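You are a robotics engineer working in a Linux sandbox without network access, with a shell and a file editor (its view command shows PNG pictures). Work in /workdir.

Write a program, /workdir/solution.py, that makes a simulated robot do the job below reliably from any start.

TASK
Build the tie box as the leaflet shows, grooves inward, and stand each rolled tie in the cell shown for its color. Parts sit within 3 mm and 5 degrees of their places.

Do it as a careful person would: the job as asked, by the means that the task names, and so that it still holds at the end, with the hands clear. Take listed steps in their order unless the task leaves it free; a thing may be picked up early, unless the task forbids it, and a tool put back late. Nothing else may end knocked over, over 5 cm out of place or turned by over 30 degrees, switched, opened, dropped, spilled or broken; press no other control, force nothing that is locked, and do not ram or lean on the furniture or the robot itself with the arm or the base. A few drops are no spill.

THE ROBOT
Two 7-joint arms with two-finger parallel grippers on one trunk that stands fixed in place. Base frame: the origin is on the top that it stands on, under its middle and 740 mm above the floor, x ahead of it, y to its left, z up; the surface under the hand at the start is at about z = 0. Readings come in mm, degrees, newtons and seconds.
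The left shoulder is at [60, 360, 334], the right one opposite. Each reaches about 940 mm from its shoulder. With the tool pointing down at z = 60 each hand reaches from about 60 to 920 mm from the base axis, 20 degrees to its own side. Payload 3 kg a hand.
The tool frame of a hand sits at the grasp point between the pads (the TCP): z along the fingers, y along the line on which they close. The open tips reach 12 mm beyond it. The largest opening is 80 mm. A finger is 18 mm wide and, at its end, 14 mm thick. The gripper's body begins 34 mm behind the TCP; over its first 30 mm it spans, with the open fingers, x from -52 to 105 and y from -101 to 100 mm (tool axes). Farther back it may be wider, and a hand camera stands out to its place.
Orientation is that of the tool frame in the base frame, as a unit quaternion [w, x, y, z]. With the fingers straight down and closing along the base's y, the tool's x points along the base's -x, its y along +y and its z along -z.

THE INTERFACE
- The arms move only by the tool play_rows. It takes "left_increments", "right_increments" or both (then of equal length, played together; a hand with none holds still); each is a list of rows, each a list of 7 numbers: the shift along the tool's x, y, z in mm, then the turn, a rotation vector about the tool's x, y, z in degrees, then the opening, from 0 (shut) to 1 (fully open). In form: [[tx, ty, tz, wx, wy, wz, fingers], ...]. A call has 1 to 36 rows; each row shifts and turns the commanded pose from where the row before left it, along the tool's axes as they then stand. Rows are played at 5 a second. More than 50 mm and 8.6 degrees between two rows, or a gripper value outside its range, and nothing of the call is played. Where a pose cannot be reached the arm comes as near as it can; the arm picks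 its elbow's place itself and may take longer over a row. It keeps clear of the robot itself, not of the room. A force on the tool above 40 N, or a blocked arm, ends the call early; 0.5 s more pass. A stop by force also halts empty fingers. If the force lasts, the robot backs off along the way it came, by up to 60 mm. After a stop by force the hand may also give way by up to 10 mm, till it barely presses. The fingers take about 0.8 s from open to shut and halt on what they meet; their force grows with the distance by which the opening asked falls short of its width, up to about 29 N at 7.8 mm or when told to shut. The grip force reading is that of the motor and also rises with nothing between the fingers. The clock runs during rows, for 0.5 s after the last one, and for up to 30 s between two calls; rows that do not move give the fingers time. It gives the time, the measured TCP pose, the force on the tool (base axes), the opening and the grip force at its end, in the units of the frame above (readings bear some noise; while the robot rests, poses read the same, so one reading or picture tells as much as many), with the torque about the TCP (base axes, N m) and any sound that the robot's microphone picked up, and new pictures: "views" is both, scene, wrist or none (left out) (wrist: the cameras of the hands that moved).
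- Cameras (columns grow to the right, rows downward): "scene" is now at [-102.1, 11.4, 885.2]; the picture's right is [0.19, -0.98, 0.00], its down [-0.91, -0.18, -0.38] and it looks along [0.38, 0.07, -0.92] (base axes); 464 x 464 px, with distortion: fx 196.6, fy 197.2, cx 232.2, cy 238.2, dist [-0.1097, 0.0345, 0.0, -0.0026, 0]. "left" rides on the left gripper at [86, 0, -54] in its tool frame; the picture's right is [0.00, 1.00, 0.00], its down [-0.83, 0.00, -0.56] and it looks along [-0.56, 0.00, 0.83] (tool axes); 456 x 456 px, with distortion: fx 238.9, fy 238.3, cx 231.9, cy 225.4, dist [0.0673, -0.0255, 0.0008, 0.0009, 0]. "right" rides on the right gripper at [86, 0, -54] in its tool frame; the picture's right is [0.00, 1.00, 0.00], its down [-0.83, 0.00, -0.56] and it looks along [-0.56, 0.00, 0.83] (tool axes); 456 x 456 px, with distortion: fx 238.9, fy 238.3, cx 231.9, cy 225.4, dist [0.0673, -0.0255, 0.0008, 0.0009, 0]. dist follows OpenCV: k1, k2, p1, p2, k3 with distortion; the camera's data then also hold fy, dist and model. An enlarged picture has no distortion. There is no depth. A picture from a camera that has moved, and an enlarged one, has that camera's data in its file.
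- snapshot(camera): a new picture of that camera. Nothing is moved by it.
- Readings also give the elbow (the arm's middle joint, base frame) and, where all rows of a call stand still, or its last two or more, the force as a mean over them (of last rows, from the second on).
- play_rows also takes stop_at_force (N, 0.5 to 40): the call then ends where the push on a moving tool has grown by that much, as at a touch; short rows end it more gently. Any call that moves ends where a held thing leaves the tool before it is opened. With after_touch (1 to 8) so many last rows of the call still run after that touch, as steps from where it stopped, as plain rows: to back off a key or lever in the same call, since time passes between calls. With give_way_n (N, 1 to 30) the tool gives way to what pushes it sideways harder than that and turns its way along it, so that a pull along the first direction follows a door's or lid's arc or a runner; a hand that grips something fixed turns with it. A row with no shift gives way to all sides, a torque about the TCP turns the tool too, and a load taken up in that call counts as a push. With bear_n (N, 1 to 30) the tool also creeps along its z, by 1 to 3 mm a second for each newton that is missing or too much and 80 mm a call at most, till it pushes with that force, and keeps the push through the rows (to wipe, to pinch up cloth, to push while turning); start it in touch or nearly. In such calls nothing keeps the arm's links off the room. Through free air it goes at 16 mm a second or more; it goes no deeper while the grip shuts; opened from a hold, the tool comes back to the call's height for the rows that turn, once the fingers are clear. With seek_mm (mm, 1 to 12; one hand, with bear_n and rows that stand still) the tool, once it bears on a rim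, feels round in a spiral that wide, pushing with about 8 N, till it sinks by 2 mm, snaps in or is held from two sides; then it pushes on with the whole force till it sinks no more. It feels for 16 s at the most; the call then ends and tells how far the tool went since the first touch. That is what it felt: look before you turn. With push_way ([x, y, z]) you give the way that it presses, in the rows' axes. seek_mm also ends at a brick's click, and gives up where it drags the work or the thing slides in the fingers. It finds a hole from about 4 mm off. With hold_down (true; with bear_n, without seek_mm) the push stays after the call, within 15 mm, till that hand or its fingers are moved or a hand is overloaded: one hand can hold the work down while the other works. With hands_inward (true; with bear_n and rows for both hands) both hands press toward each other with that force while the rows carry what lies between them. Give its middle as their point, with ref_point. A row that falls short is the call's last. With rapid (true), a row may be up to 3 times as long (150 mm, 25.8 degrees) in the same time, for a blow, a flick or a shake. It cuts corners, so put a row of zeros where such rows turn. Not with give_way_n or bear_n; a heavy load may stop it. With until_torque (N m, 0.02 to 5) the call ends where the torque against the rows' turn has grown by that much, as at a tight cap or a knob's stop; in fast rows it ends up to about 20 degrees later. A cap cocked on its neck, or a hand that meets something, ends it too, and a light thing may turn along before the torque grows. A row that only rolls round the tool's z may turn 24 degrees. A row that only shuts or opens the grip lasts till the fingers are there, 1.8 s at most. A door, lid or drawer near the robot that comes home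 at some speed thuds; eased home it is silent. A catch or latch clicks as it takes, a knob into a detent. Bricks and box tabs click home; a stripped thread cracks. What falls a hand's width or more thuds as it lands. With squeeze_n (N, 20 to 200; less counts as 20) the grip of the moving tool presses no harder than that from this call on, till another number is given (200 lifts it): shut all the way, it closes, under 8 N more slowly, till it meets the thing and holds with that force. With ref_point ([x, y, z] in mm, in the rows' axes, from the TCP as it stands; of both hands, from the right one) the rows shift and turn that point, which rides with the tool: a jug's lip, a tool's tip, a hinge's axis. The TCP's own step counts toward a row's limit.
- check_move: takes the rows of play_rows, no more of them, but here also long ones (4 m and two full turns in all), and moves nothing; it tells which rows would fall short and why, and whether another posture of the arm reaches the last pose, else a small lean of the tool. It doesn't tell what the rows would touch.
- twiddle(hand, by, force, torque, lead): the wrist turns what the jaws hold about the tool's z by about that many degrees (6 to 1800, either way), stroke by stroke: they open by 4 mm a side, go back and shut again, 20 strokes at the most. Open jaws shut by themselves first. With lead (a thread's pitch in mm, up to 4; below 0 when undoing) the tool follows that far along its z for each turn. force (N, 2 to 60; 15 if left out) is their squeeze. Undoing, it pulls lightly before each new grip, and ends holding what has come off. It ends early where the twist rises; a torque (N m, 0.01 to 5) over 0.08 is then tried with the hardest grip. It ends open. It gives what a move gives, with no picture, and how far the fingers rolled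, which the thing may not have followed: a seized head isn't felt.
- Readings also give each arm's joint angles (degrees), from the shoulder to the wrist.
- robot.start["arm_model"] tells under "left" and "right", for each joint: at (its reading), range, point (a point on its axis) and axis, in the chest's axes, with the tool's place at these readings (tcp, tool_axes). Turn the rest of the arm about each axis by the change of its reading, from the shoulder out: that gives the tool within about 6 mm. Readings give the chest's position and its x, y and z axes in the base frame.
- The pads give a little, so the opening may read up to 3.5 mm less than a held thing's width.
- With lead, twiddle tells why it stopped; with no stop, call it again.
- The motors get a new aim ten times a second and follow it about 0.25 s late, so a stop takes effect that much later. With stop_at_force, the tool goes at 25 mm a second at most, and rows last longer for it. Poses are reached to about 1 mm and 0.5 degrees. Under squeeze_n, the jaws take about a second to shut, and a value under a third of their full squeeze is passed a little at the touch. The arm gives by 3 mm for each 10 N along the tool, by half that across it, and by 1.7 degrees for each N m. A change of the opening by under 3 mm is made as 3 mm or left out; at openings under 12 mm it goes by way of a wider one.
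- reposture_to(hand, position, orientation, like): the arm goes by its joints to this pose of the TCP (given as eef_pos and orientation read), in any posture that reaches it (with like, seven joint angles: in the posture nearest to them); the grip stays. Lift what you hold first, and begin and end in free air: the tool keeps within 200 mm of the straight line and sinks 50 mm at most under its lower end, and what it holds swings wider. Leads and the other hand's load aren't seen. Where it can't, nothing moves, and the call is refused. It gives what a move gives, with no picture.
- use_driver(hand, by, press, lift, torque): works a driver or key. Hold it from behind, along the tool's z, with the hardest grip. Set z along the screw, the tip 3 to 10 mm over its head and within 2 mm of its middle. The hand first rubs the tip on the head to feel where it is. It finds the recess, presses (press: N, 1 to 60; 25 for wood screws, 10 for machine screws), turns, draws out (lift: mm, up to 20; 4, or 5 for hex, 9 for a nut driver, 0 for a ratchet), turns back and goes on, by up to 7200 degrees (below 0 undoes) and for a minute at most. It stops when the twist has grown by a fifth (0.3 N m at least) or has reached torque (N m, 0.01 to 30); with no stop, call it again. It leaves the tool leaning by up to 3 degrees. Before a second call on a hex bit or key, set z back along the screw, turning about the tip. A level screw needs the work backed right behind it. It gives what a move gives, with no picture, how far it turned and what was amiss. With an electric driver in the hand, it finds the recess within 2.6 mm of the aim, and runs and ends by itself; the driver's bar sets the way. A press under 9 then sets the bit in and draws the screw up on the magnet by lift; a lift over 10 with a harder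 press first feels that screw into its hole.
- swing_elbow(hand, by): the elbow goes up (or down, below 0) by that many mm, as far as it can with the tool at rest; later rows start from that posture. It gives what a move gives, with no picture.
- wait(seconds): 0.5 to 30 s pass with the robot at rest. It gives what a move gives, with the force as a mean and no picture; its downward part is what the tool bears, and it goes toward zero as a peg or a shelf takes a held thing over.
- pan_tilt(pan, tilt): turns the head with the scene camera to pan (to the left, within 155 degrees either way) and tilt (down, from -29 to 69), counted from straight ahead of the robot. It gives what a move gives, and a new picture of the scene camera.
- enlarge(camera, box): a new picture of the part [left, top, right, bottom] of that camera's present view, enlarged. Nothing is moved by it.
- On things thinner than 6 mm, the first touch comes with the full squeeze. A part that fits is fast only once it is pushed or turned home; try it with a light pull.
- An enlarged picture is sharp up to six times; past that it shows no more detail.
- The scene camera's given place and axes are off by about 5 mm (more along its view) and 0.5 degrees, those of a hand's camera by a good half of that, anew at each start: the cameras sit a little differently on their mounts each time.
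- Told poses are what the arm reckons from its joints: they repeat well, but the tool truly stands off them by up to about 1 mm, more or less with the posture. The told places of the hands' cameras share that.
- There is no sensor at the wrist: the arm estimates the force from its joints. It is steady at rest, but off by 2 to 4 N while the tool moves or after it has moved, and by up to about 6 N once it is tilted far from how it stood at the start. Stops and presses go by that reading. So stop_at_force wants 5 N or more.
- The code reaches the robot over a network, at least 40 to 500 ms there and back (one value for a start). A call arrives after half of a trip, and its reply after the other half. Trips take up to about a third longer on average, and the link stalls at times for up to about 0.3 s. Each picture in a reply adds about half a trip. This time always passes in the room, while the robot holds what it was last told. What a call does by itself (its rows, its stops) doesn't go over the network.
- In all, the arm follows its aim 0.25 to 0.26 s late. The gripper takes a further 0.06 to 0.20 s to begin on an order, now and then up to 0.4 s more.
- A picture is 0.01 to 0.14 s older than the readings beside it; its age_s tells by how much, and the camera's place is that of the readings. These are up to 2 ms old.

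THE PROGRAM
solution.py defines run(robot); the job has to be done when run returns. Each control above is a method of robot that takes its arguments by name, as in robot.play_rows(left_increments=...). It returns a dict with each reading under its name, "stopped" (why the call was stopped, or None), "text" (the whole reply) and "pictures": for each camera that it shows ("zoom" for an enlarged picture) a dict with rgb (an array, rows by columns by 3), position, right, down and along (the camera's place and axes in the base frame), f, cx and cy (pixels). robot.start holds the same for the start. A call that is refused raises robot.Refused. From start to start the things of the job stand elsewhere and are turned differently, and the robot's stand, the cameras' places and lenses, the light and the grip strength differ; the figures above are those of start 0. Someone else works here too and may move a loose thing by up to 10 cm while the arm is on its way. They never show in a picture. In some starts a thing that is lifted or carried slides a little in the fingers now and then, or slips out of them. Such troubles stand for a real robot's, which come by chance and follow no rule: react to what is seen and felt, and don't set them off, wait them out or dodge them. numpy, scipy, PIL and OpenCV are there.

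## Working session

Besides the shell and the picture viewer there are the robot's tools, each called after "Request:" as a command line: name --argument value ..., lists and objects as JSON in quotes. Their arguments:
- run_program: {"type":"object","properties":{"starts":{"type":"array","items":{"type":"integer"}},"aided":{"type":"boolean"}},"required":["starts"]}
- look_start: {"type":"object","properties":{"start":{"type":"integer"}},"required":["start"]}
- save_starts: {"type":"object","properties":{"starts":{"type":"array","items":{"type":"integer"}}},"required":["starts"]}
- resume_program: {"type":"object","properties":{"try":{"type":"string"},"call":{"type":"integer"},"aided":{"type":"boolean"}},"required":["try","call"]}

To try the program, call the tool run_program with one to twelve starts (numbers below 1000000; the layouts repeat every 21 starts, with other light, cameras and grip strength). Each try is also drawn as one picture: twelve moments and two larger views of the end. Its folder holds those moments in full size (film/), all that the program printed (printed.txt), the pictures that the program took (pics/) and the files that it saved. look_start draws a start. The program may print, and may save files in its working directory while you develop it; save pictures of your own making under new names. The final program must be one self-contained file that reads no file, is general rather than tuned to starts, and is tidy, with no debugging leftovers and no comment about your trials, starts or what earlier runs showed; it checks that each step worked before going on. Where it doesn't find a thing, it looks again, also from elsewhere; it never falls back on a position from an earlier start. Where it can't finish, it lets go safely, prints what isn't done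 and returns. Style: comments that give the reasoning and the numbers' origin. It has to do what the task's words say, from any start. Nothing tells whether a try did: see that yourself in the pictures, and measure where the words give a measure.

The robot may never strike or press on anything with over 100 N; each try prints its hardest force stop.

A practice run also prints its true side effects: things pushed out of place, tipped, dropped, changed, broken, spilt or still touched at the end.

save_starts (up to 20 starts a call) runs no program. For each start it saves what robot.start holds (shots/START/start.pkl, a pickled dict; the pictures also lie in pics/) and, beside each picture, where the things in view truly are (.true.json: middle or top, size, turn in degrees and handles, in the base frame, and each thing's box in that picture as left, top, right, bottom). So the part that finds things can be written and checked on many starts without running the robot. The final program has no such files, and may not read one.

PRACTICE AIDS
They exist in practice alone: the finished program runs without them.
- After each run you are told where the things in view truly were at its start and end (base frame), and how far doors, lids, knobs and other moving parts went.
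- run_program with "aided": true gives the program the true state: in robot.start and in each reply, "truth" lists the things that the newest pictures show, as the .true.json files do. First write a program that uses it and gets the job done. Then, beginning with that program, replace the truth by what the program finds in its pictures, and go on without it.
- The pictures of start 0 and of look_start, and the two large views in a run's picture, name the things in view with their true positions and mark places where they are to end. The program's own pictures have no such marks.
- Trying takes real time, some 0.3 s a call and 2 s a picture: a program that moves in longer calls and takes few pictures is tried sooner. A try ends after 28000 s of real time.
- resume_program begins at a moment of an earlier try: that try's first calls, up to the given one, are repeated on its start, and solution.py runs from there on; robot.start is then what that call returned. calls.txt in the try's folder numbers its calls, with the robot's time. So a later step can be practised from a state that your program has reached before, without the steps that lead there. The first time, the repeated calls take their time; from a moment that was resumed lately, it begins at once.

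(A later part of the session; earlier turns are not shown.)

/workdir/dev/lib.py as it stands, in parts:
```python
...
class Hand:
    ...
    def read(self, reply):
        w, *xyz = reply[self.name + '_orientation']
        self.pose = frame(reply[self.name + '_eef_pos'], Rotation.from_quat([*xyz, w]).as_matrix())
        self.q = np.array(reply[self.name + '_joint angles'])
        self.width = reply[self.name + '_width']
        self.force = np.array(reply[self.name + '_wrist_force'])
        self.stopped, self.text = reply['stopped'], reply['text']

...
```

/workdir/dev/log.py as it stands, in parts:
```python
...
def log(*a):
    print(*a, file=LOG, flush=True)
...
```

Request:
run_program --starts '[22,35,27,32,26,29,31,34]'

```text
start 22: the program ran to its end; ended at 1256 s after 931 calls; force stops 0; side effects: none; picture: runs/022_start22/film.png
truly, at the start (base frame, mm): tie box base middle [248.0, 124.0, 16.0], turned -113.0 degrees; corner post middle [271.0, -78.0, 30.0], turned -92.0 degrees; corner post middle [399.0, -108.0, 30.0], turned -172.0 degrees; corner post middle [94.0, -98.0, 30.0], turned 119.0 degrees; corner post middle [231.0, -146.0, 30.0], turned -16.0 degrees; long wall middle [276.0, 550.0, 33.0], turned -9.0 degrees; long wall middle [271.0, 515.0, 33.0], turned -9.0 degrees; long divider middle [265.0, 479.0, 31.0], turned -9.0 degrees; short wall middle [259.0, 444.0, 33.0], turned -9.0 degrees; short wall middle [254.0, 408.0, 33.0], turned -9.0 degrees; cross divider middle [248.0, 372.0, 31.0], turned -9.0 degrees; cross divider middle [242.0, 337.0, 31.0], turned -9.0 degrees; red silk tie middle [515.0, -304.0, 38.0], turned -62.0 degrees; blue silk tie middle [261.0, -331.0, 38.0], turned -110.0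 degrees; yellow silk tie middle [415.0, -275.0, 38.0], turned 18.0 degrees; green silk tie middle [444.0, -43.0, 38.0], turned -171.0 degrees
truly, at the end (base frame, mm): tie box base middle [363.0, 384.0, 16.0], turned -78.0 degrees; corner post middle [315.0, 262.0, 48.0], turned 12.0 degrees; corner post middle [269.0, 474.0, 48.0], turned -78.0 degrees; corner post middle [411.0, 505.0, 48.0], turned -167.0 degrees; corner post middle [379.0, -96.0, 12.0], turned -34.0 degrees; long wall middle [292.0, 368.0, 43.0], turned -78.0 degrees; long wall middle [437.0, 398.0, 43.0], turned 104.0 degrees; long divider middle [363.0, 383.0, 41.0], turned -78.0 degrees; short wall middle [340.0, 489.0, 43.0], turned -168.0 degrees; short wall middle [386.0, 278.0, 43.0], turned 13.0 degrees; cross divider middle [213.0, -66.0, 23.0], turned 120.0 degrees; cross divider middle [371.0, 348.0, 41.0], turned -168.0 degrees; red silk tie middle [515.0, -304.0, 38.0], turned -62.0 degrees; blue silk tie middle [261.0, -331.0, 38.0], turned -110.0 degrees; yellow silk tie middle [415.0, -275.0, 38.0], turned 18.0 degrees; green silk tie middle [444.0, -43.0, 38.0], turned -171.0 degrees
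the cross divider does not go home; looking again
the left arm was stopped: stopped in row 3 (left hand): the held thing left the tool; the commanded pose is now the measured one; looking again
cannot find the box; looking again
cannot find the box; looking again
cannot find the box; looking again
cannot find the box; looking again
cannot find the box; looking again
Giving up: a step keeps failing.  Not done: 1 x corner post, 1 x cross divider, 1 x green tie, 1 x purple tie, 1 x white tie, 1 x red tie, 1 x blue tie, 1 x yellow tie.

start 35: the program ran to its end; ended at 1212 s after 843 calls; force stops 0; side effects: none; picture: runs/022_start35/film.png
truly, at the start (base frame, mm): tie box base middle [287.0, 195.0, 16.0], turned -76.0 degrees; corner post middle [93.0, 26.0, 30.0], turned 114.0 degrees; corner post middle [393.0, -112.0, 30.0], turned 72.0 degrees; corner post middle [70.0, -205.0, 30.0], turned -127.0 degrees; corner post middle [337.0, -275.0, 30.0], turned -3.0 degrees; long wall middle [279.0, 626.0, 33.0], turned -3.0 degrees; long wall middle [278.0, 590.0, 33.0], turned -3.0 degrees; long divider middle [276.0, 554.0, 31.0], turned -3.0 degrees; short wall middle [274.0, 518.0, 33.0], turned -3.0 degrees; short wall middle [272.0, 482.0, 33.0], turned -3.0 degrees; cross divider middle [270.0, 446.0, 31.0], turned -3.0 degrees; cross divider middle [268.0, 410.0, 31.0], turned -3.0 degrees; red silk tie middle [60.0, 120.0, 38.0], turned 87.0 degrees; blue silk tie middle [-27.0, -113.0, 38.0], turned 131.0 degrees; yellow silk tie middle [243.0, -15.0, 38.0], turned 85.0 degrees; green silk tie middle [106.0, -107.0, 38.0], turned 78.0 degrees
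truly, at the end (base frame, mm): tie box base middle [309.0, 184.0, 16.0], turned -76.0 degrees; corner post middle [263.0, 61.0, 48.0], turned 14.0 degrees; corner post middle [212.0, 272.0, 48.0], turned -77.0 degrees; corner post middle [355.0, 307.0, 48.0], turned -166.0 degrees; corner post middle [406.0, 96.0, 48.0], turned 101.0 degrees; long wall middle [381.0, 202.0, 43.0], turned 104.0 degrees; long wall middle [237.0, 167.0, 43.0], turned -76.0 degrees; long divider middle [308.0, 184.0, 41.0], turned -76.0 degrees; short wall middle [283.0, 289.0, 43.0], turned -166.0 degrees; short wall middle [334.0, 78.0, 43.0], turned 14.0 degrees; cross divider middle [317.0, 150.0, 41.0], turned 14.0 degrees; cross divider middle [299.0, 219.0, 41.0], turned 14.0 degrees; red silk tie middle [258.0, 245.0, 56.0], turned 11.0 degrees; blue silk tie middle [-27.0, -113.0, 38.0], turned 131.0 degrees; yellow silk tie middle [243.0, -15.0, 38.0], turned 85.0 degrees; green silk tie middle [326.0, 261.0, 56.0], turned 77.0 degrees
the left arm was stopped: stopped in row 4 (left hand): the held thing left the tool; the commanded pose is now the measured one; looking again
the cross divider does not go home; looking again
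the right arm was stopped: stopped in row 4 (right hand): the held thing left the tool; the commanded pose is now the measured one; looking again
the left arm was stopped: stopped in row 3 (left hand): the held thing left the tool; the commanded pose is now the measured one; looking again
the left arm was stopped: stopped in row 3 (left hand): the held thing left the tool; the commanded pose is now the measured one; looking again
the left arm cannot go there: it found no way there; nothing moved; looking again
no free way for the arm; looking again
no free way for the arm; looking again
no free way for the arm; looking again
no free way for the arm; looking again
no free way for the arm; looking again
Giving up: a step keeps failing.  Not done: 1 x blue tie, 1 x yellow tie.

start 27: the program ran to its end; ended at 1109 s after 709 calls; force stops 1, the hardest at 40 N; side effects: none; picture: runs/022_start27/film.png
truly, at the start (base frame, mm): tie box base middle [304.0, 212.0, 16.0], turned -87.0 degrees; corner post middle [211.0, -11.0, 30.0], turned 21.0 degrees; corner post middle [340.0, -160.0, 30.0], turned -55.0 degrees; corner post middle [523.0, -200.0, 30.0], turned -52.0 degrees; corner post middle [175.0, 145.0, 30.0], turned 31.0 degrees; long wall middle [253.0, 629.0, 33.0], turned 8.0 degrees; long wall middle [259.0, 594.0, 33.0], turned 8.0 degrees; long divider middle [264.0, 558.0, 31.0], turned 8.0 degrees; short wall middle [269.0, 523.0, 33.0], turned 8.0 degrees; short wall middle [274.0, 487.0, 33.0], turned 8.0 degrees; cross divider middle [280.0, 451.0, 31.0], turned 8.0 degrees; cross divider middle [285.0, 416.0, 31.0], turned 8.0 degrees; red silk tie middle [233.0, -163.0, 38.0], turned -165.0 degrees; blue silk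 tie middle [55.0, 205.0, 38.0], turned -150.0 degrees; yellow silk tie middle [195.0, -293.0, 38.0], turned 56.0 degrees; green silk tie middle [65.0, -122.0, 38.0], turned 121.0 degrees
truly, at the end (base frame, mm): tie box base middle [334.0, 255.0, 16.0], turned -85.0 degrees; corner post middle [270.0, 141.0, 48.0], turned 6.0 degrees; corner post middle [252.0, 357.0, 48.0], turned -86.0 degrees; corner post middle [398.0, 369.0, 48.0], turned -176.0 degrees; corner post middle [416.0, 152.0, 48.0], turned 94.0 degrees; long wall middle [407.0, 261.0, 43.0], turned 95.0 degrees; long wall middle [261.0, 249.0, 43.0], turned -85.0 degrees; long divider middle [333.0, 255.0, 41.0], turned -85.0 degrees; short wall middle [325.0, 363.0, 43.0], turned -175.0 degrees; short wall middle [343.0, 147.0, 43.0], turned 5.0 degrees; cross divider middle [336.0, 219.0, 41.0], turned 5.0 degrees; cross divider middle [330.0, 291.0, 41.0], turned 5.0 degrees; red silk tie middle [291.0, 323.0, 56.0], turned 109.0 degrees; blue silk tie middle [297.0, 251.0, 56.0], turned 139.0 degrees; yellow silk tie middle [303.0, 181.0, 56.0], turned -74.0 degrees; green silk tie middle [362.0, 327.0, 56.0], turned -174.0 degrees
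The box is built and each tie stands in its cell.

start 32: the program ran to its end; ended at 812 s after 677 calls; force stops 0; side effects: none; picture: runs/022_start32/film.png
truly, at the start (base frame, mm): tie box base middle [296.0, 228.0, 16.0], turned -7.0 degrees; corner post middle [443.0, 0.0, 30.0], turned 79.0 degrees; corner post middle [126.0, 102.0, 30.0], turned -77.0 degrees; corner post middle [188.0, 34.0, 30.0], turned -146.0 degrees; long wall middle [312.0, 594.0, 33.0], turned -2.0 degrees; long wall middle [311.0, 558.0, 33.0], turned -2.0 degrees; long divider middle [310.0, 522.0, 31.0], turned -2.0 degrees; short wall middle [309.0, 486.0, 33.0], turned -2.0 degrees; short wall middle [308.0, 450.0, 33.0], turned -2.0 degrees; cross divider middle [306.0, 414.0, 31.0], turned -2.0 degrees; cross divider middle [305.0, 378.0, 31.0], turned -2.0 degrees; red silk tie middle [348.0, 32.0, 38.0], turned 157.0 degrees; blue silk tie middle [101.0, -191.0, 38.0], turned -11.0 degrees; yellow silk tie middle [277.0, -178.0, 38.0], turned -12.0 degrees; green silk tie middle [232.0, -308.0, 38.0], turned -43.0 degrees; purple silk tie middle [212.0, -42.0, 38.0], turned 98.0 degrees
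truly, at the end (base frame, mm): tie box base middle [327.0, 201.0, 16.0], turned -6.0 degrees; corner post middle [442.0, 262.0, 48.0], turned 174.0 degrees; corner post middle [426.0, 116.0, 48.0], turned 84.0 degrees; long wall middle [319.0, 129.0, 43.0], turned -6.0 degrees; long wall middle [335.0, 275.0, 43.0], turned 174.0 degrees; long divider middle [322.0, 201.0, 66.0], turned -7.0 degrees; short wall middle [434.0, 189.0, 43.0], turned 84.0 degrees; short wall middle [219.0, 214.0, 43.0], turned -96.0 degrees; cross divider middle [307.0, 415.0, 31.0], turned -2.0 degrees; cross divider middle [305.0, 379.0, 31.0], turned -2.0 degrees; red silk tie middle [348.0, 32.0, 38.0], turned 157.0 degrees; blue silk tie middle [101.0, -191.0, 38.0], turned -11.0 degrees; yellow silk tie middle [277.0, -178.0, 38.0], turned -12.0 degrees; green silk tie middle [232.0, -308.0, 38.0], turned -43.0 degrees; purple silk tie middle [212.0, -42.0, 38.0], turned 98.0 degrees; white silk tie middle [508.0, -245.0, 38.0], turned 34.0 degrees
the left arm cannot go there; looking again
the long divider does not go home; looking again
the left arm cannot go there; looking again
the left arm cannot go there; looking again
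the left arm cannot go there; looking again
the left arm cannot go there; looking again
the left arm cannot go there; looking again
Giving up: a step keeps failing.  Not done: 1 x long divider, 2 x cross divider, 1 x green tie, 1 x purple tie, 1 x white tie, 1 x red tie, 1 x blue tie, 1 x yellow tie.
The arms stay where they are: the left arm cannot go there.

start 26: the program ran to its end; ended at 1012 s after 694 calls; force stops 0; side effects: none; picture: runs/022_start26/film.png
truly, at the start (base frame, mm): tie box base middle [280.0, -91.0, 16.0], turned 88.0 degrees; corner post middle [358.0, -259.0, 30.0], turned -169.0 degrees; corner post middle [372.0, -596.0, 30.0], turned 54.0 degrees; corner post middle [197.0, -294.0, 30.0], turned 174.0 degrees; long wall middle [363.0, 317.0, 33.0], turned 1.0 degrees; long wall middle [363.0, 281.0, 33.0], turned 1.0 degrees; long divider middle [364.0, 245.0, 31.0], turned 1.0 degrees; short wall middle [364.0, 209.0, 33.0], turned 1.0 degrees; short wall middle [364.0, 173.0, 33.0], turned 1.0 degrees; cross divider middle [365.0, 137.0, 31.0], turned 1.0 degrees; cross divider middle [365.0, 101.0, 31.0], turned 1.0 degrees; red silk tie middle [338.0, -430.0, 38.0], turned 62.0 degrees; blue silk tie middle [310.0, -527.0, 38.0], turned 180.0 degrees; green silk tie middle [514.0, -392.0, 38.0], turned -153.0 degrees; purple silk tie middle [32.0, -196.0, 38.0], turned -142.0 degrees; leaflet middle [605.0, -118.0, 133.0], turned -93.0 degrees
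truly, at the end (base frame, mm): tie box base middle [281.0, -91.0, 16.0], turned 88.0 degrees; corner post middle [203.0, -197.0, 48.0], turned -1.0 degrees; corner post middle [212.0, 21.0, 48.0], turned -92.0 degrees; corner post middle [350.0, -203.0, 48.0], turned 88.0 degrees; corner post middle [358.0, 15.0, 48.0], turned 178.0 degrees; long wall middle [207.0, -87.0, 43.0], turned -92.0 degrees; long wall middle [354.0, -93.0, 43.0], turned 88.0 degrees; long divider middle [280.0, -90.0, 41.0], turned 88.0 degrees; short wall middle [285.0, 18.0, 43.0], turned 178.0 degrees; short wall middle [276.0, -200.0, 43.0], turned -2.0 degrees; cross divider middle [279.0, -126.0, 41.0], turned 178.0 degrees; cross divider middle [282.0, -55.0, 41.0], turned -2.0 degrees; red silk tie middle [312.0, -164.0, 56.0], turned 74.0 degrees; blue silk tie middle [317.0, -94.0, 56.0], turned -18.0 degrees; yellow silk tie middle [319.0, -21.0, 56.0], turned -77.0 degrees; green silk tie middle [242.0, -161.0, 56.0], turned -20.0 degrees
The box is built and each tie stands in its cell.

start 29: the program ran to its end; ended at 1073 s after 721 calls; force stops 0; side effects: none; picture: runs/022_start29/film.png
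truly, at the start (base frame, mm): tie box base middle [269.0, 156.0, 16.0], turned 175.0 degrees; corner post middle [433.0, -232.0, 30.0], turned -118.0 degrees; corner post middle [297.0, -1.0, 30.0], turned 159.0 degrees; corner post middle [119.0, 22.0, 30.0], turned 17.0 degrees; corner post middle [288.0, -392.0, 30.0], turned 43.0 degrees; long wall middle [424.0, 529.0, 33.0], turned -20.0 degrees; long wall middle [412.0, 495.0, 33.0], turned -20.0 degrees; long divider middle [400.0, 461.0, 31.0], turned -20.0 degrees; short wall middle [387.0, 427.0, 33.0], turned -20.0 degrees; short wall middle [375.0, 393.0, 33.0], turned -20.0 degrees; cross divider middle [363.0, 359.0, 31.0], turned -20.0 degrees; cross divider middle [351.0, 325.0, 31.0], turned -20.0 degrees; red silk tie middle [198.0, 6.0, 38.0], turned -172.0 degrees; blue silk tie middle [280.0, -144.0, 38.0], turned -106.0 degrees; yellow silk tie middle [498.0, -324.0, 38.0], turned 97.0 degrees; green silk tie middle [48.0, -224.0, 38.0], turned 170.0 degrees
truly, at the end (base frame, mm): tie box base middle [285.0, 153.0, 16.0], turned 179.0 degrees; corner post middle [177.0, 228.0, 48.0], turned -94.0 degrees; corner post middle [392.0, 79.0, 48.0], turned 90.0 degrees; corner post middle [394.0, 225.0, 48.0], turned 179.0 degrees; corner post middle [174.0, 82.0, 48.0], turned -1.0 degrees; long wall middle [286.0, 226.0, 43.0], turned 179.0 degrees; long wall middle [282.0, 80.0, 43.0], turned -1.0 degrees; long divider middle [283.0, 153.0, 41.0], turned -1.0 degrees; short wall middle [175.0, 155.0, 43.0], turned -91.0 degrees; short wall middle [393.0, 151.0, 43.0], turned 89.0 degrees; cross divider middle [319.0, 150.0, 67.0], turned 88.0 degrees; cross divider middle [352.0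, 326.0, 31.0], turned -20.0 degrees; red silk tie middle [198.0, 6.0, 38.0], turned -172.0 degrees; blue silk tie middle [280.0, -144.0, 38.0], turned -106.0 degrees; yellow silk tie middle [498.0, -324.0, 38.0], turned 97.0 degrees; green silk tie middle [48.0, -224.0, 38.0], turned 170.0 degrees
the long divider does not go home; looking again
lost sight of the box; looking again
the cross divider does not go home; looking again
no room to put the cross divider down; looking again
no room to put the cross divider down; looking again
no room to put the cross divider down; looking again
no room to put the cross divider down; looking again
Giving up: a step keeps failing.  Not done: 2 x cross divider, 1 x green tie, 1 x purple tie, 1 x white tie, 1 x red tie, 1 x blue tie, 1 x yellow tie.

start 31: the program ran to its end; ended at 1238 s after 794 calls; force stops 0; side effects: none; picture: runs/022_start31/film.png
truly, at the start (base frame, mm): tie box base middle [270.0, 206.0, 16.0], turned -97.0 degrees; corner post middle [256.0, -5.0, 30.0], turned 164.0 degrees; corner post middle [438.0, -53.0, 30.0], turned 95.0 degrees; corner post middle [86.0, 183.0, 30.0], turned -39.0 degrees; corner post middle [222.0, -165.0, 30.0], turned 162.0 degrees; long wall middle [419.0, 611.0, 33.0], turned -14.0 degrees; long wall middle [411.0, 576.0, 33.0], turned -14.0 degrees; long divider middle [402.0, 541.0, 31.0], turned -14.0 degrees; short wall middle [393.0, 506.0, 33.0], turned -14.0 degrees; short wall middle [384.0, 471.0, 33.0], turned -14.0 degrees; cross divider middle [375.0, 436.0, 31.0], turned -14.0 degrees; cross divider middle [366.0, 401.0, 31.0], turned -14.0 degrees; red silk tie middle [212.0, -276.0, 38.0], turned -179.0 degrees; blue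 silk tie middle [144.0, 1.0, 38.0], turned 104.0 degrees; yellow silk tie middle [349.0, -314.0, 38.0], turned 135.0 degrees; green silk tie middle [300.0, -211.0, 38.0], turned 54.0 degrees
truly, at the end (base frame, mm): tie box base middle [263.0, 186.0, 16.0], turned -107.0 degrees; corner post middle [365.0, 268.0, 48.0], turned 163.0 degrees; corner post middle [225.0, 311.0, 48.0], turned -107.0 degrees; corner post middle [161.0, 104.0, 48.0], turned -17.0 degrees; corner post middle [301.0, 61.0, 48.0], turned 73.0 degrees; long wall middle [333.0, 165.0, 43.0], turned 73.0 degrees; long wall middle [193.0, 208.0, 43.0], turned -107.0 degrees; long divider middle [263.0, 186.0, 41.0], turned -107.0 degrees; short wall middle [295.0, 290.0, 43.0], turned 163.0 degrees; short wall middle [232.0, 83.0, 43.0], turned -17.0 degrees; cross divider middle [274.0, 220.0, 41.0], turned -17.0 degrees; cross divider middle [253.0, 152.0, 41.0], turned 163.0 degrees; red silk tie middle [249.0, 264.0, 56.0], turned 89.0 degrees; blue silk tie middle [228.0, 197.0, 56.0], turned 146.0 degrees; yellow silk tie middle [208.0, 128.0, 56.0], turned 148.0 degrees; green silk tie middle [317.0, 243.0, 56.0], turned -113.0 degrees
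lost sight of the box; looking again
the cross divider does not go home; looking again
The box is built and each tie stands in its cell.

start 34: the program ran to its end; ended at 1198 s after 841 calls; force stops 0; side effects: none; picture: runs/022_start34/film.png
truly, at the start (base frame, mm): tie box base middle [274.0, 122.0, 16.0], turned -92.0 degrees; corner post middle [19.0, -138.0, 30.0], turned -123.0 degrees; corner post middle [375.0, -275.0, 30.0], turned -170.0 degrees; corner post middle [228.0, -284.0, 30.0], turned -48.0 degrees; corner post middle [369.0, -346.0, 30.0], turned -130.0 degrees; long wall middle [318.0, 503.0, 33.0], turned -23.0 degrees; long wall middle [305.0, 469.0, 33.0], turned -23.0 degrees; long divider middle [291.0, 436.0, 31.0], turned -23.0 degrees; short wall middle [277.0, 403.0, 33.0], turned -23.0 degrees; short wall middle [263.0, 370.0, 33.0], turned -23.0 degrees; cross divider middle [249.0, 337.0, 31.0], turned -23.0 degrees; cross divider middle [235.0, 303.0, 31.0], turned -23.0 degrees; red silk tie middle [491.0, -210.0, 38.0], turned -175.0 degrees; blue silk tie middle [299.0, -93.0, 38.0], turned 140.0 degrees; yellow silk tie middle [174.0, -152.0, 38.0], turned 73.0 degrees; green silk tie middle [45.0, 107.0, 38.0], turned 104.0 degrees
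truly, at the end (base frame, mm): tie box base middle [260.0, 123.0, 16.0], turned -89.0 degrees; corner post middle [331.0, 233.0, 48.0], turned -179.0 degrees; corner post middle [188.0, 13.0, 48.0], turned 0.0 degrees; corner post middle [335.0, 16.0, 48.0], turned 91.0 degrees; corner post middle [184.0, 230.0, 48.0], turned -89.0 degrees; long wall middle [186.0, 121.0, 43.0], turned -89.0 degrees; long wall middle [333.0, 124.0, 43.0], turned 91.0 degrees; long divider middle [259.0, 123.0, 41.0], turned -89.0 degrees; short wall middle [261.0, 15.0, 43.0], turned 1.0 degrees; short wall middle [257.0, 231.0, 43.0], turned -179.0 degrees; cross divider middle [260.0, 87.0, 41.0], turned -179.0 degrees; cross divider middle [258.0, 158.0, 41.0], turned 1.0 degrees; red silk tie middle [223.0, 191.0, 56.0], turned -24.0 degrees; blue silk tie middle [224.0, 122.0, 56.0], turned 66.0 degrees; yellow silk tie middle [224.0, 51.0, 56.0], turned 149.0 degrees; green silk tie middle [294.0, 195.0, 56.0], turned 105.0 degrees
the cross divider does not go home; looking again
the left arm cannot go there; looking again
The box is built and each tie stands in its cell.
```

```bash
cd /workdir && for s in 34 31 29; do echo "== $s"; awk '/^===== long divider/{p=1} p' runs/022_start$s/log.txt | grep -E '=====|PECK|LOWER|  ends|Trouble|SLID|seat long div' | cut -c1-170 | awk '/tie/{exit} {print}' | head -52; done
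```

```text
== 34
===== long divider left 71 lean 30 [-20.5   0.   40. ] [0. 0.]
PECK long divider [106.5   0.    0. ] (0, 0) [-0.18  0.06  1.6 ] [ 0.21 -0.01 -4.91] IN [ 1.4  1.4 -1.4]
PECK long divider [-106.5   -0.    -0. ] (0, 0) [-0.15 -0.17  2.54] [ 0.51 -0.19 -4.71] IN [ 1.8  1.2 -2.7]
LOWER [0. 0.] 1.1 [ 2.   1.5 -1.1] True
  ends [ 0.98 -0.33  0.46  0.97  0.13  2.  ]
  seat long divider 1.00 True [-0.51 -0.05  0.    0.   -0.    0.11]
  seat long divider 1.00 True [-0.65 -0.12  0.   -0.   -0.    0.13]
===== cross divider right 46 lean 0 [-27.   0.  37.] [-35.5   0. ]
PECK cross divider [71.  0.  0.] (0, 0) [-0.85 -0.24  1.61] [ 0.8  -0.36 -2.11] BLOCKED [ 0.3 -1.   0.3]
PECK cross divider [71.  0.  0.] (0, 0) [-0.19  0.14  2.68] [ 0.3   0.27 -3.85] IN [-0.8 -1.9  0.1]
PECK cross divider [-71.  -0.  -0.] (0, 0) [0.48 0.01 2.6 ] [-1.4  -0.28  0.53] BLOCKED [ 1.9 -1.5 -0.9]
PECK cross divider [-71.  -0.  -0.] (0, 0) [-0.05  0.14  1.97] [-0.4  -0.15 -5.13] IN [ 0.3 -1.  -0.3]
LOWER [0. 0.] 2.0 [ 0.6 -1.9  1.6] True
  ends [ 1.35 -0.23 -0.12  1.18  0.5   6.77]
  load 0.95 248 [ 2.33  0.55 -2.64  0.03 -0.01 -0.03] SLID
LOWER [0.7 0. ] 3.3 [ 4.5 -2.4  0.3] True
  ends [-1.22  0.3   3.55 -1.23  0.12  2.63]
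LOWER [0.  0.7] 2.9 [ 3.2 -1.3  1.1] True
  ends [-0.6   0.38  3.08 -0.6   0.26  2.59]
LOWER [-0.7  0. ] 2.2 [ 2.9 -1.5  0.2] True
  ends [-0.31  0.28  2.17 -0.31  0.13  2.35]
LOWER [-0.  -0.7] 2.4 [ 2.6 -2.2 -0.6] True
  ends [-0.87  0.28  2.71 -0.87  0.35  1.59]
LOWER [0.85 0.85] 2.5 [3.5 0.1 0.6] True
  ends [-0.89  1.21  2.87 -0.91 -0.17  1.58]
LOWER [-0.85  0.85] 2.3 [ 3.5 -1.7  0.6] True
  ends [-0.85  0.21  2.81 -0.86  0.76  1.35]
LOWER [-0.85 -0.85] 2.1 [ 1.7 -1.5  0.9] True
  ends [-0.96  0.01  2.44 -0.97  0.37  1.34]
LOWER [ 0.85 -0.85] 2.8 [ 1.9 -2.4  0.6] True
  ends [-1.18 -0.53  3.64 -1.2  -0.04  1.05]
    raise Trouble(f'the {hand.held.name} does not go home')
<run_path>.Trouble: the cross divider does not go home
===== set down cross divider right [ 580. -300.] 0.0 tilt 0
  load 0.93 504 [-1.96  0.45  2.09  0.01 -0.17  0.21] SLID
  seat long divider 1.00 True [-0.6  -0.26 -0.    0.   -0.    0.24]
===== cross divider right 22 lean 0 [-15.   0.  37.] [-35.5   0. ]
PECK cross divider [-71.  -0.  -0.] (0, 0) [ 0.2  -0.01  2.6 ] [-0.23  0.15 -4.76] IN [-0.1 -0.8  1.6]
PECK cross divider [71.  0.  0.] (0, 0) [ 0.34 -0.09  3.09] [ 0.47 -0.05 -3.25] IN [ 0.6 -0.4 -0.9]
LOWER [0. 0.] 0.0 [ 0.9 -2.2  4.7] False
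  ends [-0.31 -0.09 -0.74 -0.33 -0.03  1.16]
  seat long divider 1.00 True [-0.4  -0.06 -0.    0.    0.    0.03]
===== cross divider right 58 lean 0 [-27.   0.  37.] [35.5  0. ]
PECK cross divider [71.  0.  0.] (0, 0) [-0.85 -0.14  2.64] [ 0.63 -0.12 -4.25] IN [-0.2 -2.1 -0.7]
PECK cross divider [-71.  -0.  -0.] (0, 0) [ 0.24 -0.14  2.38] [-0.15 -0.47 -4.19] IN [-0.5  0.8 -1.7]
LOWER [0. 0.] 0.0 [-0.1 -2.1  5. ] False
  ends [ 0.22 -0.43 -0.18  0.22  0.01  0.52]
  seat long divider 1.00 True [-0.68 -0.06 -0.    0.   -0.    0.12]
  seat long divider 1.00 True [-0.79 -0.04 -0.    0.   -0.    0.12]
===== adjust corner post right [ 0.64  0.05 -0.   -0.   -0.    4.05]
  seat long divider 1.00 True [-0.97 -0.02  0.   -0.   -0.    0.1 ]
== 31
===== long divider left 49 lean 30 [-20.5   0.   40. ] [0. 0.]
PECK long divider [106.5   0.    0. ] (0, 0) [0.03 0.22 1.94] [-0.05 -0.02 -5.81] IN [ 0.5  0.  -1.2]
PECK long divider [-106.5   -0.    -0. ] (0, 0) [0.26 0.18 2.33] [ 0.81  0.19 -4.2 ] IN [1.4 1.2 0.9]
LOWER [0. 0.] 0.6 [1.2 0.7 0. ] True
  ends [ 1.17  0.39 -0.38  1.16  0.15  2.13]
  seat long divider 1.00 True [-0.15  0.05  0.   -0.01 -0.   -0.1 ]
  seat long divider 1.00 True [-0.38  0.15  0.   -0.   -0.   -0.08]
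===== cross divider left 51 lean 30 [-27.   0.  40.] [35.5  0. ]
PECK cross divider [71.  0.  0.] (0, 0) [-0.12  0.04  2.9 ] [ 0.59 -0.06 -4.24] IN [ 0.2  0.2 -1. ]
PECK cross divider [-71.  -0.  -0.] (0, 0) [0.04 0.21 3.13] [ 1.26  0.09 -5.91] IN [ 0.6 -0.2 -0.6]
LOWER [0. 0.] 24.7 [-0.2  0.8  0.6] True
  ends [ 0.57 -0.58 25.14  0.57  0.14 23.71]
LOWER [0.7 0. ] 24.2 [3.1 1.4 0.8] True
  ends [ 3.51 -0.96 25.36  3.46 -0.73 21.48]
LOWER [0.  0.7] 24.2 [-2.3 -1.6  1.8] True
  ends [ 1.26 -0.06 23.81  1.22  3.32 25.04]
LOWER [-0.7  0. ] 22.3 [-0.4 -0.1  1.3] True
  ends [ 0.38 -0.43 22.49  0.38 -0.49 22.02]
LOWER [-0.  -0.7] 22.5 [0.7 1.2 1.4] True
  ends [ 1.1  -0.24 22.1   1.09 -1.86 23.45]
LOWER [0.85 0.85] 23.4 [ 1.4 -0.3 -0.2] True
  ends [ 2.17  0.65 22.78  2.16  0.64 24.82]
    raise Trouble('lost sight of the box')
<run_path>.Trouble: lost sight of the box
===== set down cross divider left [ 460. -120.] 0.0 tilt 0
  load 1.00 320 [ -1.96   0.41   6.24  -0.08 -13.87   0.11] SLID
  seat long divider 1.00 True [-1.28  0.3   0.   -0.   -0.   -0.07]
===== cross divider right 22 lean 0 [-15.   0.  37.] [-35.5   0. ]
PECK cross divider [-71.  -0.  -0.] (0, 0) [ 0.64 -0.03  2.39] [ 0.1  -0.02 -4.16] IN [-1.1  0.1 -0.7]
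PECK cross divider [71.  0.  0.] (0, 0) [-0.37  0.19  1.74] [-0.1   0.04 -4.06] IN [-2.  -0.5 -0.1]
LOWER [0. 0.] -0.7 [ 0.3 -3.9  8.2] False
  ends [-0.32 -0.38 -1.35 -0.33 -0.46  0.42]
  seat long divider 1.00 True [-1.31  0.32 -0.   -0.   -0.   -0.03]
===== cross divider left 37 lean 30 [-27.   0.  40.] [35.5  0. ]
PECK cross divider [71.  0.  0.] (0, 0) [-0.26  0.08  3.43] [ 0.09  0.01 -5.17] IN [-0.9  0.6 -0.6]
PECK cross divider [-71.  -0.  -0.] (0, 0) [-0.29 -0.2   2.96] [ 2.7  -0.13 -5.95] IN [-0.8  0.4  0.8]
LOWER [0. 0.] 24.9 [0.5 0.4 1.3] True
  ends [ 0.9  -0.47 25.15  0.89 -0.65 24.34]
LOWER [0.7 0. ] 24.4 [ 0.7 -0.3 -0.4] True
  ends [ 0.51 -0.24 24.7   0.5  -0.17 23.69]
LOWER [0.  0.7] 24.0 [-0.4 -0.6  0.1] True
  ends [ 0.18  0.45 24.19  0.18 -0.1  23.72]
LOWER [-0.7  0. ] 23.9 [ 2.9 -0.4  0.1] True
  ends [ 3.68 -0.15 23.58  3.67  1.46 24.63]
LOWER [-0.  -0.7] 23.3 [ 2.6  0.7 -0.3] True
  ends [ 2.84 -1.31 23.32  2.82  1.02 23.18]
LOWER [0.85 0.85] 22.9 [ 2.6 -0.2  0.4] True
  ends [ 2.64 -0.77 23.3   2.63  1.1  22.16]
LOWER [-0.85  0.85] 22.7 [ 2.8 -1.9  1.1] True
  ends [ 1.36  0.19 22.62  1.36 -0.2  22.94]
LOWER [-0.85 -0.85] 22.8 [ 3.3 -1.1 -0.1] True
  ends [-2.34 -0.57 23.03 -2.34 -0.66 22.38]
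== 29
===== long divider left 32 lean 20 [20.5   0.   39.05] [0. 0.]
  load 0.93 608 [ 1.53  0.47 -0.42 -0.   -3.09  0.01] SLID
PECK long divider [-106.5   -0.    -0. ] (0, 0) [0.11 0.01 2.19] [-0.3  -0.06 -3.98] IN [-2.3  0.1 -1.4]
PECK long divider [106.5   0.    0. ] (0, 0) [-0.46  0.18  2.01] [-0.91  0.57 -5.58] IN [-2.6  0.8 -2.1]
LOWER [0. 0.] 2.7 [-3.7 -1.3 -0.1] True
  ends [-3.39  1.18 12.42 -4.02  0.25 -3.92]
LOWER [0.7 0. ] 3.0 [-1.   0.2  0. ] True
  ends [-1.   -0.53  9.3  -1.27  0.34 -1.4 ]
LOWER [0.  0.7] 3.5 [-2.7  0.4  0.9] True
  ends [-2.24  1.11  7.22 -2.34  1.12  0.93]
LOWER [-0.7  0. ] 3.6 [-1.6  0.9 -0.6] True
  ends [-0.43  0.96  5.96 -0.47 -0.01  2.05]
LOWER [-0.  -0.7] 3.9 [-3.5 -0.2  0.8] True
  ends [-0.25 -1.39  5.33 -0.26 -0.46  2.91]
LOWER [0.85 0.85] 4.7 [-1.8 -0.1 -2.1] True
  ends [0.05 0.89 5.23 0.04 0.81 4.28]
LOWER [-0.85  0.85] 6.2 [-2.6  0.5 -2.5] True
  ends [-0.6   1.42  6.96 -0.61  0.5   5.72]
LOWER [-0.85 -0.85] 9.4 [-2.1 -1.  -1.1] True
  ends [-1.61 -0.68  9.92 -1.61 -0.18  9.03]
LOWER [ 0.85 -0.85] 10.2 [ 0.5 -1.  -4.2] True
  ends [ 1.06 -1.45  9.4   1.05 -0.08 10.79]
    raise Trouble(f'the {hand.held.name} does not go home')
<run_path>.Trouble: the long divider does not go home
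===== set down long divider left [580. 540.] 119.99999999999999 tilt 0
===== long divider left 27 lean 0 [-20.5   0.   37. ] [0. 0.]
PECK long divider [106.5   0.    0. ] (0, 0) [-0.17  0.09  2.05] [-0.01  0.33 -4.94] IN [-2.4 -0.8 -0.2]
PECK long divider [-106.5   -0.    -0. ] (0, 0) [0.44 0.21 2.12] [ 0.68 -0.07 -5.64] IN [-0.5 -0.7 -0.5]
LOWER [0. 0.] 0.7 [-1.5 -1.1  0.1] True
  ends [-0.54 -0.18  1.38 -0.54 -0.16 -0.35]
  seat long divider 1.00 True [-0.03 -0.08  0.   -0.   -0.   -0.02]
  seat long divider 1.00 True [-0.07 -0.13  0.   -0.   -0.    0.03]
===== cross divider left 45 lean 30 [-27.   0.  40.] [-35.5   0. ]
PECK cross divider [71.  0.  0.] (0, 0) [-0.19 -0.07  3.32] [ 0.18 -0.23 -4.53] IN [-0.7 -2.1  0.1]
PECK cross divider [-71.  -0.  -0.] (0, 0) [0.05 0.12 2.91] [ 2.84 -0.47 -6.57] IN [ 0.1 -1.6  0. ]
LOWER [0. 0.] 23.4 [ 0.7 -2.1 -0.8] True
  ends [ 0.47  1.16 23.72  0.46  0.6  22.68]
LOWER [0.7 0. ] 23.1 [-1.6 -5.4  0.2] True
  ends [ 3.53  0.27 22.36  3.51  0.62 24.77]
LOWER [0.  0.7] 22.1 [-0.8 -3.  -1.8] True
  ends [ 1.54  0.39 21.6   1.53 -0.2  23.19]
  load 1.00 284 [-0.05  0.24  3.03 -0.03 -6.37  0.05] SLID
LOWER [-0.7  0. ] 21.5 [-0.8 -5.4  0.2] True
  ends [ 1.74  1.2  21.81  1.73 -0.37 20.97]
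  load 1.00 344 [ 1.63  0.26 -2.08 -0.02 -6.51  0.02] SLID
LOWER [-0.  -0.7] 27.3 [-0.7 -3.6  0.9] True
  ends [-0.24 -0.53 27.94 -0.25 -1.02 25.8 ]
    raise Trouble('lost sight of the box')
<run_path>.Trouble: lost sight of the box
===== set down cross divider left [580. 540.] 119.99999999999999 tilt 0
  seat long divider 1.00 True [ 0.92 -0.13  0.   -0.    0.    0.05]
===== cross divider left 34 lean 20 [-27.     0.    39.05] [-35.5   0. ]
```

```bash
cd /workdir && grep -l seek_mm dev/*.py runs/*/solution.py 2>/dev/null | head; awk '/^===== cross divider/{p=1} p' runs/022_start31/log.txt | awk '/^PECK/{n++} n>=1' | head -44 | cut -c1-135 | sed 's/left joints allow.*z of: \[[^]]*\]//'
```

```text
PECK cross divider [71.  0.  0.] (0, 0) [-0.12  0.04  2.9 ] [ 0.59 -0.06 -4.24] IN [ 0.2  0.2 -1. ]
#410 t611 rows l 4 [273.6 147.  107.1] F [0.7 0.1 0.5] w 5.0  
  hover [ 0.73 -0.01 -0.32]
#411 t613 rows l 4 [273.4 147.4 107.5] F [ 1.1  0.5 -0.2] w 5.0  
#412 pic left [0, 0, 456, 456]
  load 0.95 312 [ 0.06  0.31  0.05 -0.   -2.5   0.01] 
  box 0.89 3816 [-0.24  0.08  0.21 -0.02 -0.03  0.01] z -0.39 tilt 0.07
  hover [ 0.87  0.08 -0.73]
#413 t615 rows l 4 [273.1 147.1 107.4] F [ 0.5 -0.6  0.2] w 5.0  
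  hover [-0.04 -0.43 -0.18]
#414 t617 rows l 4 [273.1 147.7 107.9] F [-0.1  0.5  0.3] w 5.0  
  hover [-0.14  0.27  0.32]
#415 t618 rows l 4 [272.9 147.6 107.1] F [-0.6  0.6 -0.9] w 5.0  
  hover [-0.51  0.13 -0.24]
#416 t620 rows l 4 [273.2 147.3 107.8] F [ 0.6  0.5 -0.6] w 5.0  
#417 pic left [0, 0, 456, 456]
  load 0.96 324 [-0.    0.34  0.    0.01 -1.79 -0.01] 
  box 0.92 3720 [ 0.07 -0.28  0.06  0.01 -0.    0.02] z -0.33 tilt 0.08
#418 t621 rows l 1 [270.5 147.7 102.8] F [ 0.6 -0.2 -0.6] w 5.0  
#419 pic left [0, 0, 456, 456]
  load 0.99 316 [ 0.04  0.32  0.03  0.   -3.49  0.  ] 
  box 0.76 2904 [ 0.07 -0.08  0.26  0.12  0.03 -0.09] z -0.07 tilt 0.12
PECK cross divider [-71.  -0.  -0.] (0, 0) [0.04 0.21 3.13] [ 1.26  0.09 -5.91] IN [ 0.6 -0.2 -0.6]
#420 t624 rows l 8 [269.8 147.6  83. ] F [-0.2  0.8  0.6] w 5.0  STOP
#421 pic left [0, 0, 456, 456]
  load 0.83 304 [ 0.02  0.32  0.02  0.   -2.89  0.  ] 
  box 0.66 2600 [-0.65 -0.04  0.61  0.07  0.13  0.03] z 0.53 tilt 0.20
LOWER [0. 0.] 24.7 [-0.2  0.8  0.6] True
  ends [ 0.57 -0.58 25.14  0.57  0.14 23.71]
#422 t626 rows l 1 [268.5 148.1  88.7] F [0.2 0.2 0.1] w 5.0  
#423 pic left [0, 0, 456, 456]
  load 0.90 308 [-0.    0.32  0.01  0.01 -2.67 -0.  ] 
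  box 0.60 2572 [ 0.7  -5.12 -0.98 -0.44 -0.06  0.15] z -0.47 tilt 0.26
#424 t628 rows l 8 [265.8 147.7  83. ] F [3.1 1.4 0.8] w 5.0  STOP
#425 pic left [0, 0, 456, 456]
  load 0.97 320 [-0.03  0.34  0.    0.   -1.4   0.  ] 
  box 0.41 1656 [ 0.02  0.79  0.23  0.38  0.04 -0.14] z -0.24 tilt 0.13
  box 0.58 2344 [-0.71 -2.77  1.36  0.18  0.09 -0.45] z 0.90 tilt 0.14
LOWER [0.7 0. ] 24.2 [3.1 1.4 0.8] True
  ends [ 3.51 -0.96 25.36  3.46 -0.73 21.48]
#426 t630 rows l 1 [261.  149.1  87.7] F [ 3.4 -0.8 -2. ] w 5.0  
#427 pic left [0, 0, 456, 456]
  load 0.96 312 [-0.02  0.34  0.    0.01 -2.23 -0.01] 
  box 0.52 1896 [ 0.15  5.22 -1.23  0.16 -0.17  0.39] z -0.33 tilt 0.10
```

```bash
cd /workdir && cat > dev/exp5.py <<'E'
import numpy as np
from scipy.spatial.transform import Rotation
def run(robot):
    r=robot.start; w,*v=r['left_orientation']; R=Rotation.from_quat([*v,w]).as_matrix()
    print(r['left_eef_pos'])
    r=robot.play_rows(left_increments=[[0.]*7]*3,bear_n=6,seek_mm=2,push_way=(R.T@[0,0,-1.]).tolist())
    print(r['t'],r['left_eef_pos'],r['left_wrist_force'],r['stopped']); print([l for l in r['text'].split('\n') if ': [' not in l])
E
cp dev/exp5.py solution.py
```

```text
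(no output)
```

Request:
resume_program --try "022_start31" --call 420

```text
start 31: the program ran to its end; ended at 631 s after 1 calls; force stops 0; side effects: tb cross0 is still touched; picture: runs/023_start31/film.png
truly, at the start (base frame, mm): tie box base middle [270.0, 206.0, 16.0], turned -97.0 degrees; corner post middle [256.0, -5.0, 30.0], turned 164.0 degrees; corner post middle [438.0, -53.0, 30.0], turned 95.0 degrees; corner post middle [86.0, 183.0, 30.0], turned -39.0 degrees; corner post middle [222.0, -165.0, 30.0], turned 162.0 degrees; long wall middle [419.0, 611.0, 33.0], turned -14.0 degrees; long wall middle [411.0, 576.0, 33.0], turned -14.0 degrees; long divider middle [402.0, 541.0, 31.0], turned -14.0 degrees; short wall middle [393.0, 506.0, 33.0], turned -14.0 degrees; short wall middle [384.0, 471.0, 33.0], turned -14.0 degrees; cross divider middle [375.0, 436.0, 31.0], turned -14.0 degrees; cross divider middle [366.0, 401.0, 31.0], turned -14.0 degrees; red silk tie middle [212.0, -276.0, 38.0], turned -179.0 degrees; blue silk tie middle [144.0, 1.0, 38.0], turned 104.0 degrees; yellow silk tie middle [349.0, -314.0, 38.0], turned 135.0 degrees; green silk tie middle [300.0, -211.0, 38.0], turned 54.0 degrees
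truly, at the end (base frame, mm): tie box base middle [301.0, 180.0, 16.0], turned -97.0 degrees; corner post middle [386.0, 279.0, 48.0], turned 174.0 degrees; corner post middle [241.0, 296.0, 48.0], turned -98.0 degrees; corner post middle [215.0, 80.0, 48.0], turned -7.0 degrees; long wall middle [374.0, 170.0, 43.0], turned 83.0 degrees; long wall middle [227.0, 187.0, 43.0], turned -97.0 degrees; long divider middle [301.0, 179.0, 41.0], turned -97.0 degrees; short wall middle [314.0, 287.0, 43.0], turned 173.0 degrees; short wall middle [288.0, 72.0, 43.0], turned -7.0 degrees; cross divider middle [297.0, 144.0, 41.0], turned -7.0 degrees; cross divider middle [366.0, 402.0, 31.0], turned -14.0 degrees; red silk tie middle [212.0, -276.0, 38.0], turned -179.0 degrees; blue silk tie middle [144.0, 1.0, 38.0], turned 104.0 degrees; yellow silk tie middle [349.0, -314.0, 38.0], turned 135.0 degrees; green silk tie middle [300.0, -211.0, 38.0], turned 54.0 degrees; purple silk tie middle [154.0, -181.0, 38.0], turned 174.0 degrees
[269.6, 147.4, 82.9]
631.2 [270.5, 146.8, 58.9] [0.0, 1.4, 2.0] stopped in row 3 (left hand): it sank and bears again, or is held from two sides; the commanded pose is now the measured one
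['t: 631.2', 'left_width: 5.0', 'left_gripper_force: 37.0', 'right_width: 30.0', 'right_gripper_force: 0.1', 'stopped in row 3 (left hand): it sank and bears again, or is held from two sides; the commanded pose is now the measured one']
```

```bash
cd /workdir && f() { sed -E 's/(left|right) joints allow.*z of: \[[^]]*\]//; s/ +/ /g' | cut -c1-150; }; awk '/^===== long divider/{p=1} p' runs/022_start29/log.txt | awk '/^PECK/{n++} n>=2' | grep -v ' pic ' | head -30 | f; echo; echo == 32;  awk '/^===== long divider/{p=1} p' runs/022_start32/log.txt | grep -E '=====|PECK|LOWER|  ends|Trouble|SLID|short by|REFUSED' | head -24 | sed -E 's/(left|right) joints allow.*z of: \[[^]]*\]//; s/ +/ /g' | cut -c1-260
```

```text
PECK long divider [106.5 0. 0. ] (0, 0) [-0.46 0.18 2.01] [-0.91 0.57 -5.58] IN [-2.6 0.8 -2.1]
#407 t623 rows l 9 [270.2 137.6 58.4] F [-3.7 -1.3 -0.1] w 5.1 STOP
 load 1.00 568 [ 0.03 0.42 0.06 -0. -5.08 0.03] 
 box 0.40 2212 [0.42 0.07 0.19 0.03 0.07 0.02] z -0.24 tilt 0.08
 box 0.59 2468 [ 1.12 -0.11 0.24 0.09 -0.08 0.15] z -0.19 tilt 0.25
LOWER [0. 0.] 2.7 [-3.7 -1.3 -0.1] True
 ends [-3.39 1.18 12.42 -4.02 0.25 -3.92]
#409 t624 rows l 1 [270.5 138.7 65.6] F [-1.9 -0.9 -0.1] w 5.1 
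 load 1.00 616 [ 0.12 0.4 0.11 -0.01 -4.77 0.03] 
 box 0.61 2856 [ 0.59 0.41 0. -0.1 0.01 -0.13] z -0.18 tilt 0.22
#411 t627 rows l 7 [268. 138.7 58.5] F [-1. 0.2 0. ] w 5.1 STOP
 load 1.00 544 [ 0.06 0.4 0.09 0. -7.78 0.02] 
 box 0.59 2560 [ 0.21 -0.29 -0.27 0.04 0.03 0.11] z -0.45 tilt 0.19
LOWER [0.7 0. ] 3.0 [-1. 0.2 0. ] True
 ends [-1. -0.53 9.3 -1.27 0.34 -1.4 ]
#413 t629 rows l 1 [269.9 138.1 65.2] F [ 0.7 -0.2 -3.1] w 5.1 
 load 1.00 592 [ 0.03 0.4 0.07 -0. -8.28 0.02] 
 box 0.60 2844 [ 0.1 0.04 -0.04 -0.03 0.04 -0.1 ] z -0.49 tilt 0.15
#415 t632 rows l 7 [269.7 137.1 59. ] F [-2.7 0.4 0.9] w 5.1 STOP
 load 1.00 540 [ 0.04 0.38 0.08 -0.01 -10.15 0.04] 
 box 0.63 2872 [-0.12 0.06 0.02 0.03 0.04 -0.01] z -0.47 tilt 0.11
LOWER [0. 0.7] 3.5 [-2.7 0.4 0.9] True
 ends [-2.24 1.11 7.22 -2.34 1.12 0.93]
#417 t633 rows l 1 [268.7 137.3 65.3] F [ 0.6 -0.8 -2.4] w 5.1 
 load 1.00 568 [ -0.06 0.39 0. -0.02 -11.66 0.06] 
 box 0.60 2780 [ 0.68 -0.26 -0.28 -0.04 -0.02 0.25] z -0.75 tilt 0.13
#419 t636 rows l 7 [267.8 138.3 59.1] F [-1.6 0.9 -0.6] w 5.1 STOP
 load 1.00 520 [ 0. 0.38 0.06 -0.01 -12.93 0.04] 
 box 0.65 2908 [-0.12 -0.08 0.2 0. 0.08 -0.04] z -0.54 tilt 0.05
LOWER [-0.7 0. ] 3.6 [-1.6 0.9 -0.6] True

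== 32
===== long divider left 43 lean 30 [-20.5 0. 40. ] [0. 0.]
PECK long divider [106.5 0. 0. ] (0, 0) [-0.14 0.06 2.44] [ 0.19 0.05 -4.27] IN [ 3.3 -0.7 0.8]
PECK long divider [-106.5 -0. -0. ] (0, 0) [ 0.06 -0.21 1.92] [-0.53 0.39 -3.85] IN [2.7 0. 0.7]
LOWER [0. 0.] 30.4 [3.8 0.8 2.7] True
 ends [-3.62 0.05 41.39 -5.39 -0.23 13.99]
LOWER [0.7 0. ] 30.1 [ 2.3 -0.6 0.5] True
 ends [-4.79 0.51 42.77 -7.16 -0.37 11.14]
LOWER [0. 0.7] 29.0 [2.2 0.9 2.6] True
 ends [-2.74 0.58 34.53 -3.19 1.63 20.79]
 load 0.81 796 [ 1.37 0.33 -0.53 0.07 26.73 0.18] SLID
LOWER [-0.7 0. ] 29.2 [ 1.1 1.1 -0.7] True
 ends [-5.97 -0.25 43.96 -9.07 -0.02 7.78]
 load 0.75 920 [ 1.36 -0.1 -3.56 -0.11 18.31 -0.07] SLID
 load 0.67 824 [ 0.93 0. 1.54 0.08 14.27 -0.14] SLID
LOWER [-0. -0.7] 30.0 [0.3 1.9 2.7] True
 ends [ -6.36 -0.19 51.95 -12.87 0.07 -0.32]
 load 0.75 1176 [ 1.55 0.11 2.24 -0.21 8.92 -0.07] SLID
LOWER [0.85 0.85] 25.9 [0.4 0.3 1.4] True
 ends [ 0.85 1. 25.13 0.83 -1.3 27.02]
 load 0.62 792 [-1.78 -0.06 0.14 0.11 3.27 0.01] SLID
LOWER [-0.85 0.85] 31.4 [0.9 2.2 1.8] True
 ends [-0.95 0.95 31.53 -0.95 1.77 31.31]
LOWER [-0.85 -0.85] 31.2 [0.4 0.9 0.1] True
 ends [ 0.06 -0.96 30.53 0.05 -1.67 32.18]
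```

```bash
cd /workdir && cat > tmp/low2.py <<'E'
import re,glob,sys,collections,numpy as np
D=collections.defaultdict(list)
for f in sorted(sum([glob.glob(f'runs/{p}_*/log.txt') for p in sys.argv[1:]],[])):
    L=open(f).read().split('\n'); name=None
    for i,l in enumerate(L):
        m=re.match(r'===== (long wall|short wall|long divider|cross divider|corner post|\w+ tie) (\w)\w+ \d+ lean (-?\d+) \[\s*([-\d.]+)',l)
        if m: name,tag,first=m[1] if 'tie' not in m[1] else 'tie',f'{m[2]}{m[3]}',True; gx=float(m[4])
        if l.startswith('LOWER') and name and first:
            first=False; h=float(l.split(']')[1].split()[0]); e=np.array(L[i+1].split('[')[1][:-1].split(),float) if 'ends' in L[i+1] else np.zeros(6)
            near_minus_far=(e[2]-e[5])*(1 if gx<0 else -1)
            D[name].append((tag,h,near_minus_far))
for k,v in D.items():
    print(k,len(v),'median h %.1f'%np.median([x[1] for x in v]),'odd:',' '.join(f'{t}:{h:.0f}/{d:.0f}' for t,h,d in v if h>1.8 or abs(d)>4))
E
python tmp/low2.py 017 019 020 022
```

```text
Traceback (most recent call last):
  File "/workdir/tmp/low2.py", line 9, in <module>
    first=False; h=float(l.split(']')[1].split()[0]); e=np.array(L[i+1].split('[')[1][:-1].split(),float) if 'ends' in L[i+1] else np.zeros(6)
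                   ~~~~~^^^^^^^^^^^^^^^^^^^^^^^^^^^^
ValueError: could not convert string to float: 'True'
```

```bash
cd /workdir && python tmp/low2.py 020 022
```

```text
Traceback (most recent call last):
  File "/workdir/tmp/low2.py", line 9, in <module>
    first=False; h=float(l.split(']')[1].split()[0]); e=np.array(L[i+1].split('[')[1][:-1].split(),float) if 'ends' in L[i+1] else np.zeros(6)
                   ~~~~~^^^^^^^^^^^^^^^^^^^^^^^^^^^^
ValueError: could not convert string to float: 'False'
```

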